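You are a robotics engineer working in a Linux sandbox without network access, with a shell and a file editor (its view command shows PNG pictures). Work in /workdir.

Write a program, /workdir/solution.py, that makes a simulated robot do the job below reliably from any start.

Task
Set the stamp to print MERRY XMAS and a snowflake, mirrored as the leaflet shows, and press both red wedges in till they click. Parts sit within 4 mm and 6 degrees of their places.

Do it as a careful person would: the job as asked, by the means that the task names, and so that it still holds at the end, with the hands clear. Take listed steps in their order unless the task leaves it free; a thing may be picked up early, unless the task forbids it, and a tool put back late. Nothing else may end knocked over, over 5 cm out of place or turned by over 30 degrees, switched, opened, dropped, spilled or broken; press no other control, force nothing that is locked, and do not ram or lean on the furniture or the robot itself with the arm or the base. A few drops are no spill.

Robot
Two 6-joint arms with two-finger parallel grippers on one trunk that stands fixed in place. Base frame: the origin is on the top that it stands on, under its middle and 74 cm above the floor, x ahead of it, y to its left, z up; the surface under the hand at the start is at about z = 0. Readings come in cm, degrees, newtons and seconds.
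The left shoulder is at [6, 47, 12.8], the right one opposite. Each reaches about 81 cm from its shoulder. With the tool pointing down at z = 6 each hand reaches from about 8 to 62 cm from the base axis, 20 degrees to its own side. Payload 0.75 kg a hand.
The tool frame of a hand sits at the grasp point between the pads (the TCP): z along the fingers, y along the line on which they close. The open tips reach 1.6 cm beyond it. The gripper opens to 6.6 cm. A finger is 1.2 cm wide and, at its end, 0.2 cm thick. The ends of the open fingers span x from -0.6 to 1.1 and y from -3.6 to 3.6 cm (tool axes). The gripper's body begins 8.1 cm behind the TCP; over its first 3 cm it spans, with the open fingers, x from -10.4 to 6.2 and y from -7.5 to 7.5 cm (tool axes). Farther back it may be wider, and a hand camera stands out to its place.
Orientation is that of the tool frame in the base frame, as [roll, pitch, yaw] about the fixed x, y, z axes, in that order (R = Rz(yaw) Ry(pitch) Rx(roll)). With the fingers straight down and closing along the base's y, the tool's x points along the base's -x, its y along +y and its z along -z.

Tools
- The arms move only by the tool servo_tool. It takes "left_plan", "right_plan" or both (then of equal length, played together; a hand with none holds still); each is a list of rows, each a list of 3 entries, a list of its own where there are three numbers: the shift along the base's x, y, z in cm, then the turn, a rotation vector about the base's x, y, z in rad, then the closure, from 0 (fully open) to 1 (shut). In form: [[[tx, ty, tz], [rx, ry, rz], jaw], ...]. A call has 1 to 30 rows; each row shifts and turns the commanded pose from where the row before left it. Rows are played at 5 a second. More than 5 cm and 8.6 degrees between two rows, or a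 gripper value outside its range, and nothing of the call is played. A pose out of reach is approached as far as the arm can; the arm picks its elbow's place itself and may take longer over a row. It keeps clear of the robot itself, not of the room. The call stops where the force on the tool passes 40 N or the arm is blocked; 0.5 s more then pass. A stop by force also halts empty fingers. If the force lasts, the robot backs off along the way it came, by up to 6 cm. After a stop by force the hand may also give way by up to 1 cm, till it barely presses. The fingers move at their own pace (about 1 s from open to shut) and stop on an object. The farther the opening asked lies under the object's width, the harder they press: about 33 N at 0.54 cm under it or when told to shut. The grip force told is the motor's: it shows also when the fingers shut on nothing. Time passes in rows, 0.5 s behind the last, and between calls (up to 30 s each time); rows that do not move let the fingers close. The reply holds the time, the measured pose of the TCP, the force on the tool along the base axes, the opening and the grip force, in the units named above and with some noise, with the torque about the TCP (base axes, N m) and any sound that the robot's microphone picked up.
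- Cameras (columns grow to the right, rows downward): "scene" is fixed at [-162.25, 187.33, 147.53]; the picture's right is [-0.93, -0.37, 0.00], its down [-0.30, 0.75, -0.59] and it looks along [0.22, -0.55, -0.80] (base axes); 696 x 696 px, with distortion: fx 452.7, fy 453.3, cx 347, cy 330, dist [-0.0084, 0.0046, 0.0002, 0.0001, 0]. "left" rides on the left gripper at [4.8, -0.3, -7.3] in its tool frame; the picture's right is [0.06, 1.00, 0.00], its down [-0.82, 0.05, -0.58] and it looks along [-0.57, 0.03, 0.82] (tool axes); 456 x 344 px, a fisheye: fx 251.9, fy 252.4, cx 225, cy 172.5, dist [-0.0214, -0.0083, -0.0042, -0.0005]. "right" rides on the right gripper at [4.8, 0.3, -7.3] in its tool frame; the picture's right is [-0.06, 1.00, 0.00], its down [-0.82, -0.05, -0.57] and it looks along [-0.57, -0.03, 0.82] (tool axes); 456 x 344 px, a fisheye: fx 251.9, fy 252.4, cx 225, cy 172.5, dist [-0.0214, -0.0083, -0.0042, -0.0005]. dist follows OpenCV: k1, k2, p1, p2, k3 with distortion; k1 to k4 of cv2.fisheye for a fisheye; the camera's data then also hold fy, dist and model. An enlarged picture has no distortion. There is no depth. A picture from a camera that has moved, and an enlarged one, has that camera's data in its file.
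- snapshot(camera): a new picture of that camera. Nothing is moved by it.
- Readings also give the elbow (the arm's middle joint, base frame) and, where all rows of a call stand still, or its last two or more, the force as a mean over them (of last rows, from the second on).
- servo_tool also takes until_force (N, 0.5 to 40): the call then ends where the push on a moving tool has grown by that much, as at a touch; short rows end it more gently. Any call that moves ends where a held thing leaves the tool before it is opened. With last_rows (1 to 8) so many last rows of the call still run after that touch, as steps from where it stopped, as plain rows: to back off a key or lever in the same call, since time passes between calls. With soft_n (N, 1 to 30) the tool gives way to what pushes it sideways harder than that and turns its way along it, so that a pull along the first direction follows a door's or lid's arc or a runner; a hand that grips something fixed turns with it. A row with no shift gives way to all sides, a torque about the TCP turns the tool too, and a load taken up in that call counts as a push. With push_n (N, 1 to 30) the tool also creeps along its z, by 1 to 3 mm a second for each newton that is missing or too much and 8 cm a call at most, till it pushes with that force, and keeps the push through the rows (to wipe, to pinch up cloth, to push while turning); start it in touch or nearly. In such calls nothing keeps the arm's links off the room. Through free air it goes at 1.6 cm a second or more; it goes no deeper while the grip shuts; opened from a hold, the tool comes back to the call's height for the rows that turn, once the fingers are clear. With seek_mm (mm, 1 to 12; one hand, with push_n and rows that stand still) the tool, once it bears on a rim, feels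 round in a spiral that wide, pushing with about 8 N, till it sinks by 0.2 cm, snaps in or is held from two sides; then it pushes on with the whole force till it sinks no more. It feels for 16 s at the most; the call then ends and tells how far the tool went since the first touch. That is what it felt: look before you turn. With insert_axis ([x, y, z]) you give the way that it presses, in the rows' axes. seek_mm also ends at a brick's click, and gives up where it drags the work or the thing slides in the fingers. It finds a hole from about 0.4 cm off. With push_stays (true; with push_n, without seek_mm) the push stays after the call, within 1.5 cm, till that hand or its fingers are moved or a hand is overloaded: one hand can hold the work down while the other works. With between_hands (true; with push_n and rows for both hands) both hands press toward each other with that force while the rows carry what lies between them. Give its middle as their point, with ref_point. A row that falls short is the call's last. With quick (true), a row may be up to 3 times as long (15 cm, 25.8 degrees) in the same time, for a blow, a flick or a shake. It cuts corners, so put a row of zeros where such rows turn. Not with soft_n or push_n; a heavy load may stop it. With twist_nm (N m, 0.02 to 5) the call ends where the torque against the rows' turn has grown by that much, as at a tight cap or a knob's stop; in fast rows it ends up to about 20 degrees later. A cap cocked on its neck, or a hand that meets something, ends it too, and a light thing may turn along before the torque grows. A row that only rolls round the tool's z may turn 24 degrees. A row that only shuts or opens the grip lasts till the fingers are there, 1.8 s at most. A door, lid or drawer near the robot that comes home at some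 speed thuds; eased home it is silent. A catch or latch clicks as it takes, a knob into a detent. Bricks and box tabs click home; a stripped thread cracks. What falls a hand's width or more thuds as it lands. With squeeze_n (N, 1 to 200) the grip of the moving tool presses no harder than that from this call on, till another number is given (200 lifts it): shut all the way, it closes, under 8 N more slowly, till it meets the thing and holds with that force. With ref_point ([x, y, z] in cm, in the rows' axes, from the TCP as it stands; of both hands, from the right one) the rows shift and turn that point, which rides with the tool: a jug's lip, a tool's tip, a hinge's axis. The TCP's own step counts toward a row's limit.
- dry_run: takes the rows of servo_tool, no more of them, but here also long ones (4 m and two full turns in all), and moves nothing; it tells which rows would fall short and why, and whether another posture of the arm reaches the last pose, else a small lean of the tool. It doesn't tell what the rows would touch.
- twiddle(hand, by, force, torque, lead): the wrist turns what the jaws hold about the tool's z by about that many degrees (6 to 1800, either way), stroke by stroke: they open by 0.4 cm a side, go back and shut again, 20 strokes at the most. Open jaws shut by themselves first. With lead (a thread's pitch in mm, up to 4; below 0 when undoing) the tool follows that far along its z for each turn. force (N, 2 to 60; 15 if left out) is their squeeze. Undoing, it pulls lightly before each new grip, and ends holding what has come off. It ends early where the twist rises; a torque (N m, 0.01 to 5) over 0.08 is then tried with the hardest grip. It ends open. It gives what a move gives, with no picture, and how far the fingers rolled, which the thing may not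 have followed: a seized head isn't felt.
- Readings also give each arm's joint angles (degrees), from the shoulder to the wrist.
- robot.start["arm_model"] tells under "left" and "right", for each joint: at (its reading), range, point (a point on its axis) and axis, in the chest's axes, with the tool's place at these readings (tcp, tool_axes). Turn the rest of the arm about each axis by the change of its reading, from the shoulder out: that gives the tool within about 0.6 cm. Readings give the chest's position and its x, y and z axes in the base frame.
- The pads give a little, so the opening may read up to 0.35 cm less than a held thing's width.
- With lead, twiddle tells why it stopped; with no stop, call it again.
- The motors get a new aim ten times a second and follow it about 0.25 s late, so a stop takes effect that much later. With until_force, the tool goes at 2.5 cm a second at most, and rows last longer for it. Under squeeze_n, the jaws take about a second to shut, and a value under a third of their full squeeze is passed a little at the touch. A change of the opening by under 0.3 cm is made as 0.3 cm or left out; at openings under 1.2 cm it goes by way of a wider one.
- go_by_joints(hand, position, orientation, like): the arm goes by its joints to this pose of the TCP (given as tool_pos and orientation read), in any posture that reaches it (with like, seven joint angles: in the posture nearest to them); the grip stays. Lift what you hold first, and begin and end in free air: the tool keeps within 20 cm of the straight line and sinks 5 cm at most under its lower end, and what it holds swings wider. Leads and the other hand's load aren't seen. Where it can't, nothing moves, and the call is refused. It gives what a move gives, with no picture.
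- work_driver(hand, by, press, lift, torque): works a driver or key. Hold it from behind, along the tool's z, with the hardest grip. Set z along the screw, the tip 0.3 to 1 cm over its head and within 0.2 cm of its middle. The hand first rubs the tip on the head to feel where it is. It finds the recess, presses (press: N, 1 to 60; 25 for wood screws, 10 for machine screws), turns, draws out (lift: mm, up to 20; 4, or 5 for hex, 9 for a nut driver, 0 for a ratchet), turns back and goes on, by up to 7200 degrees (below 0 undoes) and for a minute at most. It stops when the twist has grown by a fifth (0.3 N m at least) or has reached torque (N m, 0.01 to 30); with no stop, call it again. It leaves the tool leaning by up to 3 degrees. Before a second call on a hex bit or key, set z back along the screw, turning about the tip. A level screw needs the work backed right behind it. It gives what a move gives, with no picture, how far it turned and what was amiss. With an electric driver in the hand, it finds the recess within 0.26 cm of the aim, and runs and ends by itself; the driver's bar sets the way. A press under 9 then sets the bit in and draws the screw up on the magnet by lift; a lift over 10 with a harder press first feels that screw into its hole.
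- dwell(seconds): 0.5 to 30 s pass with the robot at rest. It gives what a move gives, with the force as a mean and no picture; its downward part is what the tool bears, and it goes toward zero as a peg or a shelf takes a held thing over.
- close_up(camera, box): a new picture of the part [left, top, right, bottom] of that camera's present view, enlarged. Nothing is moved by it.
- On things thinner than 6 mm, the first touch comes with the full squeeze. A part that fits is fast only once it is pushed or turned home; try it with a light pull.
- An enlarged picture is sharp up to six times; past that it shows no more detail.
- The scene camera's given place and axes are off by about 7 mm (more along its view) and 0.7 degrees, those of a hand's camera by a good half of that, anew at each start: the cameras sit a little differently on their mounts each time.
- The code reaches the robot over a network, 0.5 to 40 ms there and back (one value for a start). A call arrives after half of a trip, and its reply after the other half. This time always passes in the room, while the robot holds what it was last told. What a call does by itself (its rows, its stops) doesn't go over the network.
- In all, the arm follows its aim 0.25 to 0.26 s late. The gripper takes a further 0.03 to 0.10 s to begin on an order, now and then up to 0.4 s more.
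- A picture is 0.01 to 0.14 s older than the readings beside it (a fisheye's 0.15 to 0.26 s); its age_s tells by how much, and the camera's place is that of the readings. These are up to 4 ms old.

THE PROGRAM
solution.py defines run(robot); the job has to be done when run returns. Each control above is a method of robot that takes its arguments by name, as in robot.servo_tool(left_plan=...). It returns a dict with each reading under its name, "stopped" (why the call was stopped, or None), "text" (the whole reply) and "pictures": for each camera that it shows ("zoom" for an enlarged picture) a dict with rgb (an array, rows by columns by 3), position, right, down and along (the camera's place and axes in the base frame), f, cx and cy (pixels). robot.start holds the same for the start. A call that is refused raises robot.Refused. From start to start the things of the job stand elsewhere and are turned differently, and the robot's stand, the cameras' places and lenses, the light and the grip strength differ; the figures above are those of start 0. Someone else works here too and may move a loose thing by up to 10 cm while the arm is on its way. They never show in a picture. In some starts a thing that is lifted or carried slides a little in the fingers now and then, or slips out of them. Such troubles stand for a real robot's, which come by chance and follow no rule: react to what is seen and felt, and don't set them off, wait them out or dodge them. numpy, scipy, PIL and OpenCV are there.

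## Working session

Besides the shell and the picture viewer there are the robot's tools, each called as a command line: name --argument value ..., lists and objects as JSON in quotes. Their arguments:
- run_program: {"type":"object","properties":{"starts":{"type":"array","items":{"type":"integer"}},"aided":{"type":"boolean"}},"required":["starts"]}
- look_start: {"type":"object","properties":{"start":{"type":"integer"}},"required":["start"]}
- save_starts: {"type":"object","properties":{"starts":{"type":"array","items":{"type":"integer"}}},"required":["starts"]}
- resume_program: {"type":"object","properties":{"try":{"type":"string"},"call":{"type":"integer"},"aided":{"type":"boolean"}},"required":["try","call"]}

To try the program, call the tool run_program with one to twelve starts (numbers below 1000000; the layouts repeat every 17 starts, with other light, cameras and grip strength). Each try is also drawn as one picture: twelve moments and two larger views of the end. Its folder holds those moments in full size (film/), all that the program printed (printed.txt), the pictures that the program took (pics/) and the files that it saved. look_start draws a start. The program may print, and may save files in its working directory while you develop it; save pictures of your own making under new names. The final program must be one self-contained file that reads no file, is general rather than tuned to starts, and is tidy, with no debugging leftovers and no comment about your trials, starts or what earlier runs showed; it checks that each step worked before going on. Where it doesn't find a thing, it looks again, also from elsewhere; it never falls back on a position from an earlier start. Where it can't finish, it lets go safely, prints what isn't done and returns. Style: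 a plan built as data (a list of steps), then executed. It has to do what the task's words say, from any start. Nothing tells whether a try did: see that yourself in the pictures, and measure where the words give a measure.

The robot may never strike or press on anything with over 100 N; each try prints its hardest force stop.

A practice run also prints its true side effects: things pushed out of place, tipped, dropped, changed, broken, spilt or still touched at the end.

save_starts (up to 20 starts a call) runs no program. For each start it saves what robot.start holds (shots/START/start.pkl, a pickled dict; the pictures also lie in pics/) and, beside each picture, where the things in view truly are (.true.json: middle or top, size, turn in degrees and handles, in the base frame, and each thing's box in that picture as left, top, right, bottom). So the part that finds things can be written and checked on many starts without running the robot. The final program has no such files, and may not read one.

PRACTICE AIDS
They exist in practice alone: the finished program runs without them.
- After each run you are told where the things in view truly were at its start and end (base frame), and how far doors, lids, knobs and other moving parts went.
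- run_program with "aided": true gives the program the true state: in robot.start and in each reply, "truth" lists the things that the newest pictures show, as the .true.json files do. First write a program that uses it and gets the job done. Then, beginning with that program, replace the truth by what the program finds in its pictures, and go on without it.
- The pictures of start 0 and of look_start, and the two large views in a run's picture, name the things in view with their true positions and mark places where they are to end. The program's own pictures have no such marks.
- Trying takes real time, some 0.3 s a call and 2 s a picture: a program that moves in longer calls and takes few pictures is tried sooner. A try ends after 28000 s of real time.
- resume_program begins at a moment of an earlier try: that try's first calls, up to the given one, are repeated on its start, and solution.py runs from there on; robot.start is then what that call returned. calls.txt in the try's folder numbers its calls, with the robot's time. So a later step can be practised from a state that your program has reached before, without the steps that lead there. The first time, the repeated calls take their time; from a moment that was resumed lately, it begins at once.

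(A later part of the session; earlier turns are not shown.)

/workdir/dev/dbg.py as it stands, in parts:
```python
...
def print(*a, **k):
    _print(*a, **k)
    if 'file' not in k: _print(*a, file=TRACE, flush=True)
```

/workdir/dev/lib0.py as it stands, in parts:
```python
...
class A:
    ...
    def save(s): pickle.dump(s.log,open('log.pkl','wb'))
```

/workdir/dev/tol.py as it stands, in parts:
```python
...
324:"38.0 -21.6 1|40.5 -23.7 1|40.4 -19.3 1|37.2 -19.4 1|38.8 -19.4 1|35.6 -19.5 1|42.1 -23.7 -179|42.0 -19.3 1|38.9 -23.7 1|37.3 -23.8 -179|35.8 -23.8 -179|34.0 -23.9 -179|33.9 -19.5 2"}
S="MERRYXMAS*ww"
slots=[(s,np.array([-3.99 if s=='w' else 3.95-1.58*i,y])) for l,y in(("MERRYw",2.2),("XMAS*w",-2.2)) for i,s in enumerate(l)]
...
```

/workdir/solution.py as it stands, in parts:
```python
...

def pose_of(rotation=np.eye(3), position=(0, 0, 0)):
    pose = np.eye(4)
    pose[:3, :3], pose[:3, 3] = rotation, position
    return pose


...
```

View /workdir/dev/a.png

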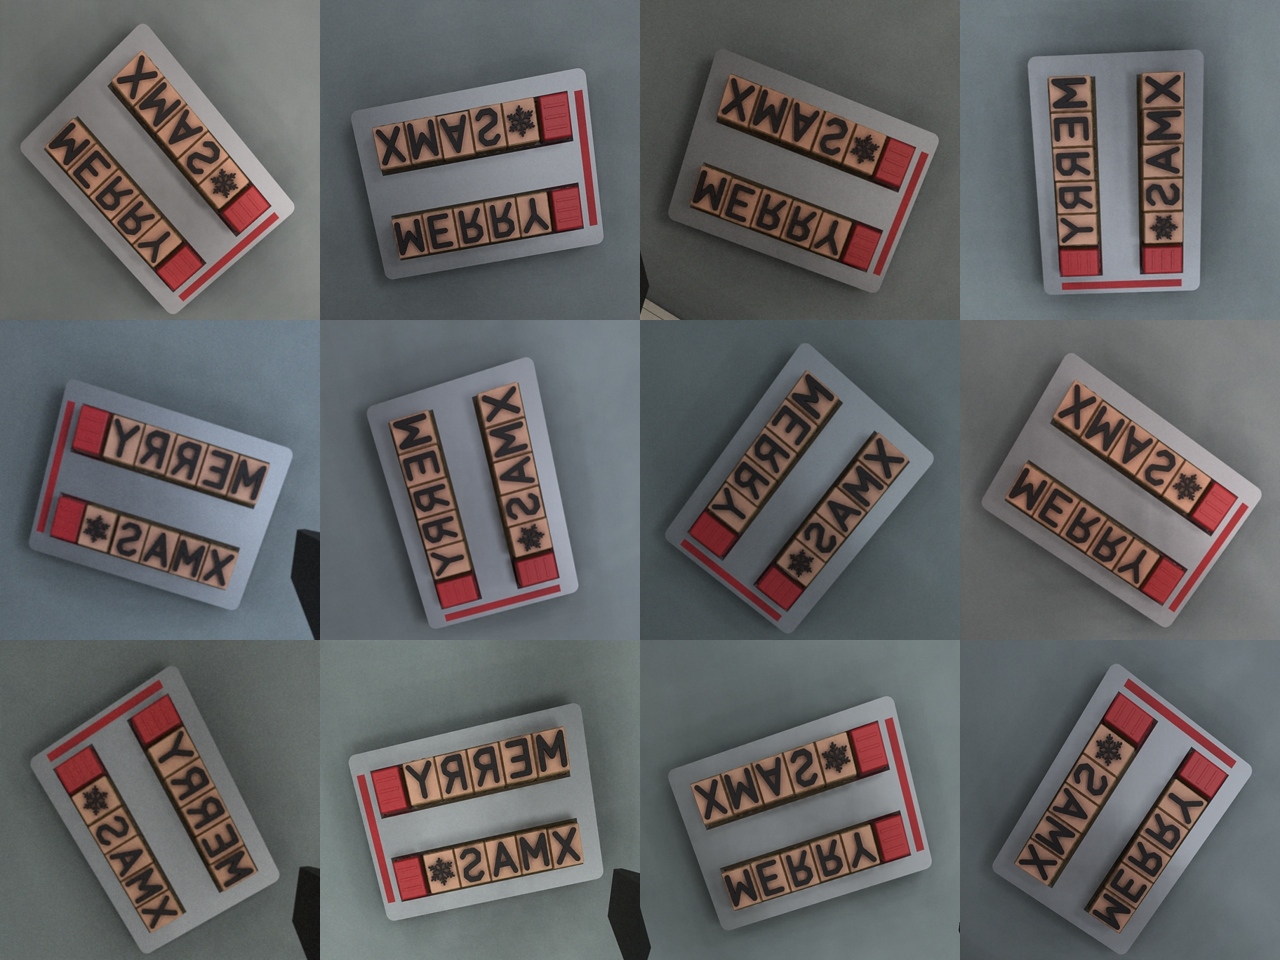

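View /workdir/runs/042_start324/film.png

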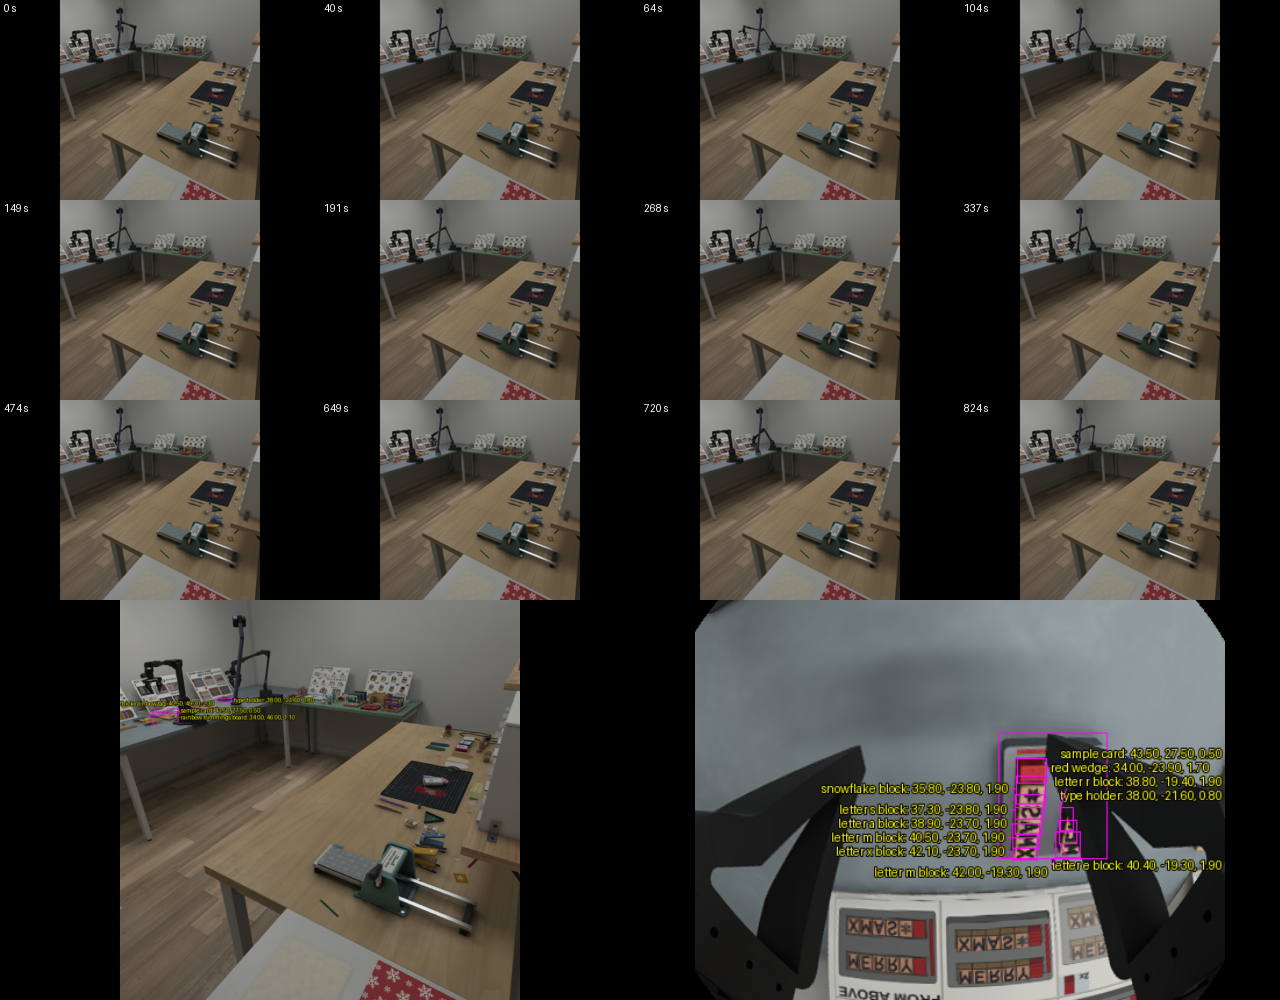

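run_program --starts '[317,318,319,320,325]'

```text
start 317: the program ran to its end; ended at 731 s after 670 calls; force stops 0; side effects: none; picture: runs/043_start317/film.png
truly, at the start (base frame, cm): type holder middle [30.6, -16.5, 0.8], turned 84.0 degrees; letter m block middle [33.0, -2.1, 1.3], turned 133.0 degrees; letter e block middle [41.1, -15.0, 1.3], turned -127.0 degrees; letter r block middle [24.3, -31.7, 1.3], turned 140.0 degrees; letter r block middle [34.3, -30.7, 1.3], turned -43.0 degrees; letter y block middle [16.7, -18.1, 1.3], turned -172.0 degrees; letter x block middle [16.6, -7.2, 1.3], turned -19.0 degrees; letter m block middle [39.7, -34.2, 1.3], turned 136.0 degrees; letter a block middle [38.4, -1.6, 1.3], turned 64.0 degrees; letter s block middle [28.3, -2.7, 1.3], turned 69.0 degrees; snowflake block middle [23.9, -26.6, 1.3], turned 133.0 degrees; red wedge middle [28.1, -45.7, 0.7], turned 114.0 degrees; red wedge middle [42.4, -20.6, 0.7], turned 35.0 degrees; thick rainbow tag middle [40.5, 49.3, 2.3], turned -90.0 degrees; rainbow trimmings board middle [34.0, 46.0, 1.1], turned -90.0 degrees; stamp leaflet middle [57.3, -32.1, 13.3], turned -89.0 degrees
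truly, at the end (base frame, cm): type holder middle [30.6, -16.5, 0.8], turned 84.0 degrees; letter m block middle [33.0, -14.3, 1.9], turned 84.0 degrees; letter e block middle [28.7, -13.8, 1.9], turned 84.0 degrees; letter r block middle [28.5, -15.4, 1.9], turned 84.0 degrees; letter r block middle [28.3, -17.0, 1.9], turned 84.0 degrees; letter y block middle [28.1, -18.5, 1.9], turned 84.0 degrees; letter x block middle [33.2, -12.7, 1.9], turned -96.0 degrees; letter m block middle [28.8, -12.3, 1.9], turned 84.0 degrees; letter a block middle [32.9, -15.9, 1.9], turned 84.0 degrees; letter s block middle [32.7, -17.5, 1.9], turned 84.0 degrees; snowflake block middle [32.5, -19.0, 1.9], turned 84.0 degrees; red wedge middle [27.9, -20.3, 1.7], turned 83.0 degrees; red wedge middle [32.3, -20.7, 1.7], turned -97.0 degrees; thick rainbow tag middle [40.5, 49.3, 2.3], turned -90.0 degrees; rainbow trimmings board middle [34.0, 46.0, 1.1], turned -90.0 degrees; stamp leaflet middle [57.3, -32.1, 13.3], turned -89.0 degrees
The stamp is set and locked.

start 318: the program ran to its end; ended at 837 s after 749 calls; force stops 0; side effects: none; picture: runs/043_start318/film.png
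truly, at the start (base frame, cm): type holder middle [32.2, -37.0, 0.8], turned -97.0 degrees; letter m block middle [34.6, -8.7, 1.3], turned 119.0 degrees; letter e block middle [20.3, -12.7, 1.3], turned -127.0 degrees; letter r block middle [23.6, -6.7, 1.3], turned 8.0 degrees; letter r block middle [36.0, -22.1, 1.3], turned 10.0 degrees; letter y block middle [45.0, -39.9, 1.3], turned -25.0 degrees; letter m block middle [40.9, -41.4, 1.3], turned -159.0 degrees; letter a block middle [47.9, -30.0, 1.3], turned 134.0 degrees; letter s block middle [19.3, -30.7, 1.3], turned 47.0 degrees; snowflake block middle [39.6, -27.6, 1.3], turned 22.0 degrees; red wedge middle [30.9, -22.5, 0.7], turned 91.0 degrees; red wedge middle [32.6, -2.2, 0.7], turned -64.0 degrees; thick rainbow tag middle [40.5, 49.3, 2.3], turned -90.0 degrees; rainbow trimmings board middle [34.0, 46.0, 1.1], turned -90.0 degrees; sample card middle [43.5, 27.5, 0.5], turned -90.0 degrees; joy tag leaflet middle [62.6, 27.5, 13.3], turned -90.0 degrees
truly, at the end (base frame, cm): type holder middle [28.9, -42.9, 0.8], turned -97.0 degrees; letter m block middle [26.4, -45.0, 1.9], turned -97.0 degrees; letter e block middle [30.8, -45.5, 1.9], turned -97.0 degrees; letter r block middle [31.1, -42.4, 1.9], turned -97.0 degrees; letter r block middle [31.0, -44.0, 1.9], turned -97.0 degrees; letter y block middle [31.3, -40.8, 1.9], turned -97.0 degrees; letter x block middle [26.2, -46.6, 1.9], turned -97.0 degrees; letter m block middle [30.6, -47.1, 1.9], turned -97.0 degrees; letter a block middle [26.6, -43.4, 1.9], turned -97.0 degrees; letter s block middle [26.8, -41.9, 1.9], turned -97.0 degrees; snowflake block middle [26.9, -40.3, 1.9], turned -97.0 degrees; red wedge middle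 [31.6, -39.1, 1.7], turned -96.0 degrees; red wedge middle [27.2, -38.6, 1.7], turned -97.0 degrees; thick rainbow tag middle [40.5, 49.3, 2.3], turned -90.0 degrees; rainbow trimmings board middle [34.0, 46.0, 1.1], turned -90.0 degrees; stamp leaflet middle [61.5, -22.1, 13.3], turned -92.0 degrees
While finding the holder and the leaflet: the views of the holder do not agree.
The stamp is set and locked.

start 319: the program ran to its end; ended at 700 s after 648 calls; force stops 0; side effects: none; picture: runs/043_start319/film.png
truly, at the start (base frame, cm): type holder middle [32.4, -33.6, 0.8], turned 60.0 degrees; letter m block middle [21.0, -20.1, 1.3], turned 111.0 degrees; letter e block middle [43.9, -10.3, 1.3], turned 146.0 degrees; letter r block middle [26.9, -11.5, 1.3], turned 96.0 degrees; letter r block middle [31.8, -45.2, 1.3], turned -164.0 degrees; letter y block middle [34.6, -11.1, 1.3], turned 30.0 degrees; letter x block middle [28.7, -19.0, 1.3], turned -59.0 degrees; letter a block middle [37.8, -15.3, 1.3], turned -69.0 degrees; letter s block middle [8.3, -6.4, 1.3], turned 158.0 degrees; snowflake block middle [38.9, -9.2, 1.3], turned -52.0 degrees; red wedge middle [21.0, -38.0, 0.7], turned -82.0 degrees; thick rainbow tag middle [40.5, 49.3, 2.3], turned -90.0 degrees; rainbow trimmings board middle [34.0, 46.0, 1.1], turned -90.0 degrees; sample card middle [43.5, 27.5, 0.5], turned -90.0 degrees; joy tag leaflet middle [62.6, 27.5, 13.3], turned -90.0 degrees; gold jewel middle [38.5, 13.0, 2.5], turned -90.0 degrees
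truly, at the end (base frame, cm): type holder middle [32.5, -33.6, 0.8], turned 60.0 degrees; letter m block middle [32.6, -29.1, 1.9], turned 60.0 degrees; letter e block middle [31.8, -30.4, 1.9], turned 60.0 degrees; letter r block middle [30.2, -33.2, 1.9], turned 59.0 degrees; letter r block middle [31.0, -31.8, 1.9], turned 60.0 degrees; letter y block middle [29.4, -34.5, 1.9], turned 59.0 degrees; letter x block middle [36.4, -31.3, 1.9], turned -120.0 degrees; letter m block middle [35.6, -32.6, 1.9], turned 60.0 degrees; letter a block middle [34.8, -34.0, 1.9], turned 60.0 degrees; letter s block middle [34.0, -35.4, 1.9], turned -120.0 degrees; snowflake block middle [33.2, -36.7, 1.9], turned -120.0 degrees; red wedge middle [32.3, -38.2, 1.7], turned -120.0 degrees; red wedge middle [28.5, -36.0, 1.7], turned -121.0 degrees; thick rainbow tag middle [40.5, 49.3, 2.3], turned -90.0 degrees; rainbow trimmings board middle [34.0, 46.0, 1.1], turned -90.0 degrees; sample card middle [43.5, 27.5, 0.5], turned -90.0 degrees
The stamp is set and locked.

start 320: the program ran to its end; ended at 819 s after 773 calls; force stops 0; side effects: none; picture: runs/043_start320/film.png
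truly, at the start (base frame, cm): type holder middle [28.6, -26.2, 0.8], turned 100.0 degrees; letter m block middle [44.0, -14.6, 1.3], turned -22.0 degrees; letter e block middle [46.2, -22.7, 1.3], turned 58.0 degrees; letter r block middle [24.7, -9.4, 1.3], turned 104.0 degrees; letter r block middle [44.6, -33.9, 1.3], turned -146.0 degrees; letter y block middle [22.8, -36.2, 1.3], turned 56.0 degrees; letter x block middle [25.8, -15.6, 1.3], turned 118.0 degrees; letter m block middle [14.5, -35.0, 1.3], turned 171.0 degrees; letter a block middle [38.9, -9.6, 1.3], turned -179.0 degrees; letter s block middle [39.4, -19.4, 1.3], turned -77.0 degrees; snowflake block middle [30.7, -38.3, 1.3], turned 59.0 degrees; red wedge middle [41.7, -26.0, 0.7], turned 174.0 degrees; red wedge middle [21.2, -13.5, 0.7], turned 144.0 degrees; gold joy topper middle [25.5, 9.0, 2.5], turned -90.0 degrees; thick burgundy tag middle [40.5, 5.7, 2.3], turned -90.0 degrees; burgundy trimmings board middle [34.0, 9.0, 1.1], turned -90.0 degrees
truly, at the end (base frame, cm): type holder middle [28.6, -26.2, 0.8], turned 100.0 degrees; letter m block middle [30.4, -23.5, 1.9], turned 100.0 degrees; letter e block middle [26.0, -24.2, 1.9], turned 100.0 degrees; letter r block middle [26.6, -27.3, 1.9], turned 100.0 degrees; letter r block middle [26.3, -25.8, 1.9], turned 100.0 degrees; letter y block middle [26.9, -28.9, 1.9], turned 100.0 degrees; letter x block middle [30.1, -21.9, 1.9], turned 100.0 degrees; letter m block middle [25.7, -22.7, 1.9], turned 100.0 degrees; letter a block middle [30.7, -25.0, 1.9], turned 100.0 degrees; letter s block middle [30.9, -26.6, 1.9], turned -80.0 degrees; snowflake block middle [31.2, -28.3, 1.9], turned 100.0 degrees; red wedge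 middle [27.2, -30.6, 1.7], turned 100.0 degrees; red wedge middle [31.5, -29.8, 1.7], turned 100.0 degrees; rainbow trimmings board middle [34.0, 46.0, 1.1], turned -90.0 degrees; thick rainbow tag middle [40.5, 49.3, 2.3], turned -90.0 degrees; sample card middle [43.5, 27.5, 0.5], turned -90.0 degrees
The stamp is set and locked.

start 325: the program ran to its end; ended at 798 s after 694 calls; force stops 0; side effects: none; picture: runs/043_start325/film.png
truly, at the start (base frame, cm): type holder middle [33.9, -16.8, 0.8], turned 164.0 degrees; letter m block middle [29.3, -36.7, 1.3], turned 98.0 degrees; letter e block middle [21.9, -36.3, 1.3], turned 22.0 degrees; letter r block middle [48.3, -2.1, 1.3], turned 15.0 degrees; letter r block middle [42.3, -6.5, 1.3], turned 160.0 degrees; letter y block middle [43.2, -25.6, 1.3], turned -67.0 degrees; letter x block middle [22.5, -6.2, 1.3], turned -117.0 degrees; letter m block middle [29.1, -46.6, 1.3], turned 16.0 degrees; letter a block middle [35.0, -5.5, 1.3], turned 176.0 degrees; letter s block middle [16.7, -16.1, 1.3], turned -148.0 degrees; snowflake block middle [20.4, -22.0, 1.3], turned 55.0 degrees; red wedge middle [23.4, -32.0, 0.7], turned 14.0 degrees; thick burgundy tag middle [40.5, 5.7, 2.3], turned -90.0 degrees; burgundy trimmings board middle [34.0, 9.0, 1.1], turned -90.0 degrees; gold jewel middle [33.0, 13.0, 2.5], turned -90.0 degrees; gold joy topper middle [25.5, 9.0, 2.5], turned -90.0 degrees
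truly, at the end (base frame, cm): type holder middle [33.9, -16.8, 0.8], turned 164.0 degrees; letter m block middle [29.4, -17.8, 1.9], turned 164.0 degrees; letter e block middle [30.9, -18.3, 1.9], turned 164.0 degrees; letter r block middle [34.0, -19.1, 1.9], turned 164.0 degrees; letter r block middle [32.5, -18.7, 1.9], turned 164.0 degrees; letter y block middle [35.5, -19.6, 1.9], turned 164.0 degrees; letter x block middle [30.7, -13.6, 1.9], turned -16.0 degrees; letter m block middle [32.2, -14.0, 1.9], turned 164.0 degrees; letter a block middle [33.7, -14.5, 1.9], turned 164.0 degrees; letter s block middle [35.2, -14.9, 1.9], turned -16.0 degrees; snowflake block middle [36.7, -15.4, 1.9], turned 164.0 degrees; red wedge middle [37.2, -20.0, 1.7], turned -16.0 degrees; red wedge middle [38.4, -15.8, 1.7], turned -17.0 degrees; rainbow trimmings board middle [34.0, 46.0, 1.1], turned -90.0 degrees; thick rainbow tag middle [40.5, 49.3, 2.3], turned -90.0 degrees; sample card middle [43.5, 27.5, 0.5], turned -90.0 degrees
The stamp is set and locked.
```

```bash
cd /workdir && python3 - <<'E'
import re
s=open('dev/tol.py').read()
new='''D={317:"30.6 -16.5 84|33.0 -14.3 84|28.7 -13.8 84|28.5 -15.4 84|28.3 -17.0 84|28.1 -18.5 84|33.2 -12.7 -96|28.8 -12.3 84|32.9 -15.9 84|32.7 -17.5 84|32.5 -19.0 84|27.9 -20.3 83|32.3 -20.7 -97",
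318:"28.9 -42.9 -97|26.4 -45.0 -97|30.8 -45.5 -97|31.1 -42.4 -97|31.0 -44.0 -97|31.3 -40.8 -97|26.2 -46.6 -97|30.6 -47.1 -97|26.6 -43.4 -97|26.8 -41.9 -97|26.9 -40.3 -97|31.6 -39.1 -96|27.2 -38.6 -97",
319:"32.5 -33.6 60|32.6 -29.1 60|31.8 -30.4 60|30.2 -33.2 59|31.0 -31.8 60|29.4 -34.5 59|36.4 -31.3 -120|35.6 -32.6 60|34.8 -34.0 60|34.0 -35.4 -120|33.2 -36.7 -120|32.3 -38.2 -120|28.5 -36.0 -121",
320:"28.6 -26.2 100|30.4 -23.5 100|26.0 -24.2 100|26.6 -27.3 100|26.3 -25.8 100|26.9 -28.9 100|30.1 -21.9 100|25.7 -22.7 100|30.7 -25.0 100|30.9 -26.6 -80|31.2 -28.3 100|27.2 -30.6 100|31.5 -29.8 100",
325:"33.9 -16.8 164|29.4 -17.8 164|30.9 -18.3 164|34.0 -19.1 164|32.5 -18.7 164|35.5 -19.6 164|30.7 -13.6 -16|32.2 -14.0 164|33.7 -14.5 164|35.2 -14.9 -16|36.7 -15.4 164|37.2 -20.0 -16|38.4 -15.8 -17"}
'''
exec(s[:s.index('D={')]+new+s[s.index('S="MERRY'):])
from PIL import Image, ImageDraw
import glob, json
fs=sorted(glob.glob('runs/043_start318/pics/*_zoom.png'))[:12]
W=Image.new('RGB',(1200,600))
for i,f in enumerate(fs):
    j=json.load(open(f[:-3]+'json')); z=j['position'][2]
    tcp=np.array(j['position']); print(f[-12:],'camera',np.round(tcp,1))
    im=Image.open(f).convert('RGB').resize((200,300//1)) if 0 else Image.open(f).convert('RGB').resize((200,200))
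    ImageDraw.Draw(im).text((3,3),f'{f[-12:-9]} z={z:.0f}',fill='yellow'); W.paste(im,(200*(i%6),200*(i//6)))
for i,d in enumerate(sorted(glob.glob('runs/043_start*'))):
    W.paste(Image.open(sorted(glob.glob(d+'/pics/*_zoom.png'))[-1]).convert('RGB').resize((200,200)),(200*i,400))
W.save('dev/a.png')
E
md5sum solution.py runs/043_start325/solution.py; grep -n -i -E "start [0-9]|trial|earlier run|debug" solution.py | head
```

```text
317 slots 12 max mm 1.4 max deg 1.0
318 slots 12 max mm 1.1 max deg 1.0
319 slots 12 max mm 1.2 max deg 1.0
320 slots 12 max mm 1.5 max deg 0.0
325 slots 12 max mm 1.2 max deg 1.0
003_zoom.png camera [ 28.1 -21.9  33.6]
007_zoom.png camera [ 29.4 -38.4  29.5]
010_zoom.png camera [ 31.9 -34.4  25. ]
014_zoom.png camera [ 37.4 -38.9  18.6]
018_zoom.png camera [ 38.9 -47.9  23.7]
022_zoom.png camera [ 35.2 -35.6  17.7]
026_zoom.png camera [ 23.4 -33.4  25.1]
029_zoom.png camera [ 28.9 -42.4  19.4]
033_zoom.png camera [ 28.5 -42.5  15.8]
038_zoom.png camera [ 32.8 -46.   33.3]
042_zoom.png camera [ 26.  -43.5  29.3]
045_zoom.png camera [ 29.2 -40.3  25.2]
4f99a3580d62448cca6d060d2201b0c3  solution.py
4f99a3580d62448cca6d060d2201b0c3  runs/043_start325/solution.py
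```

View /workdir/dev/a.png

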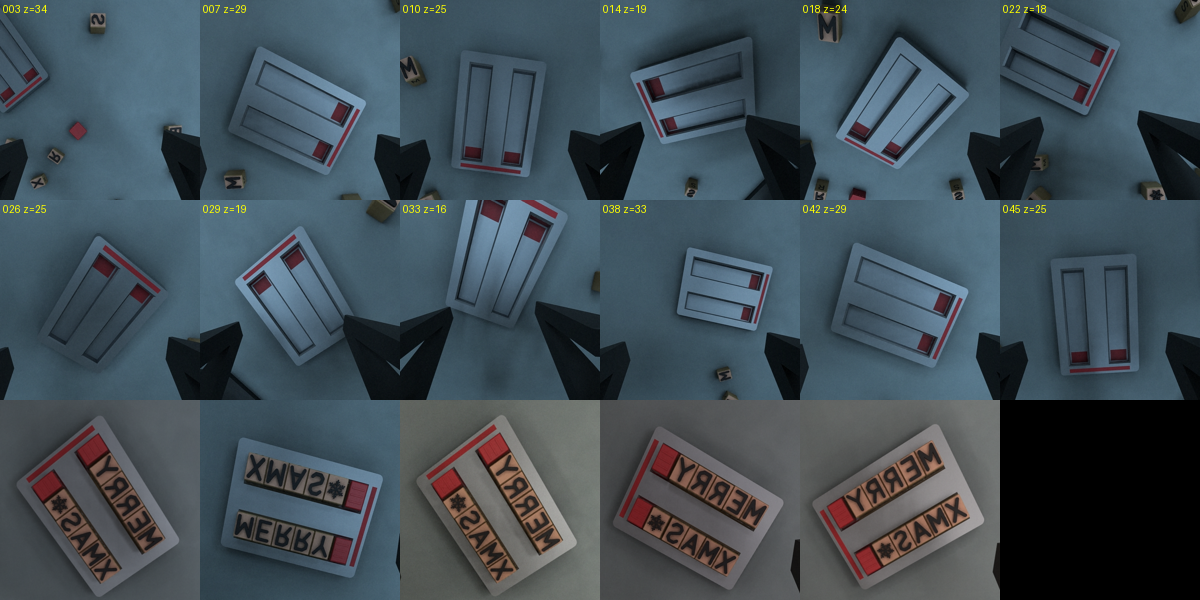

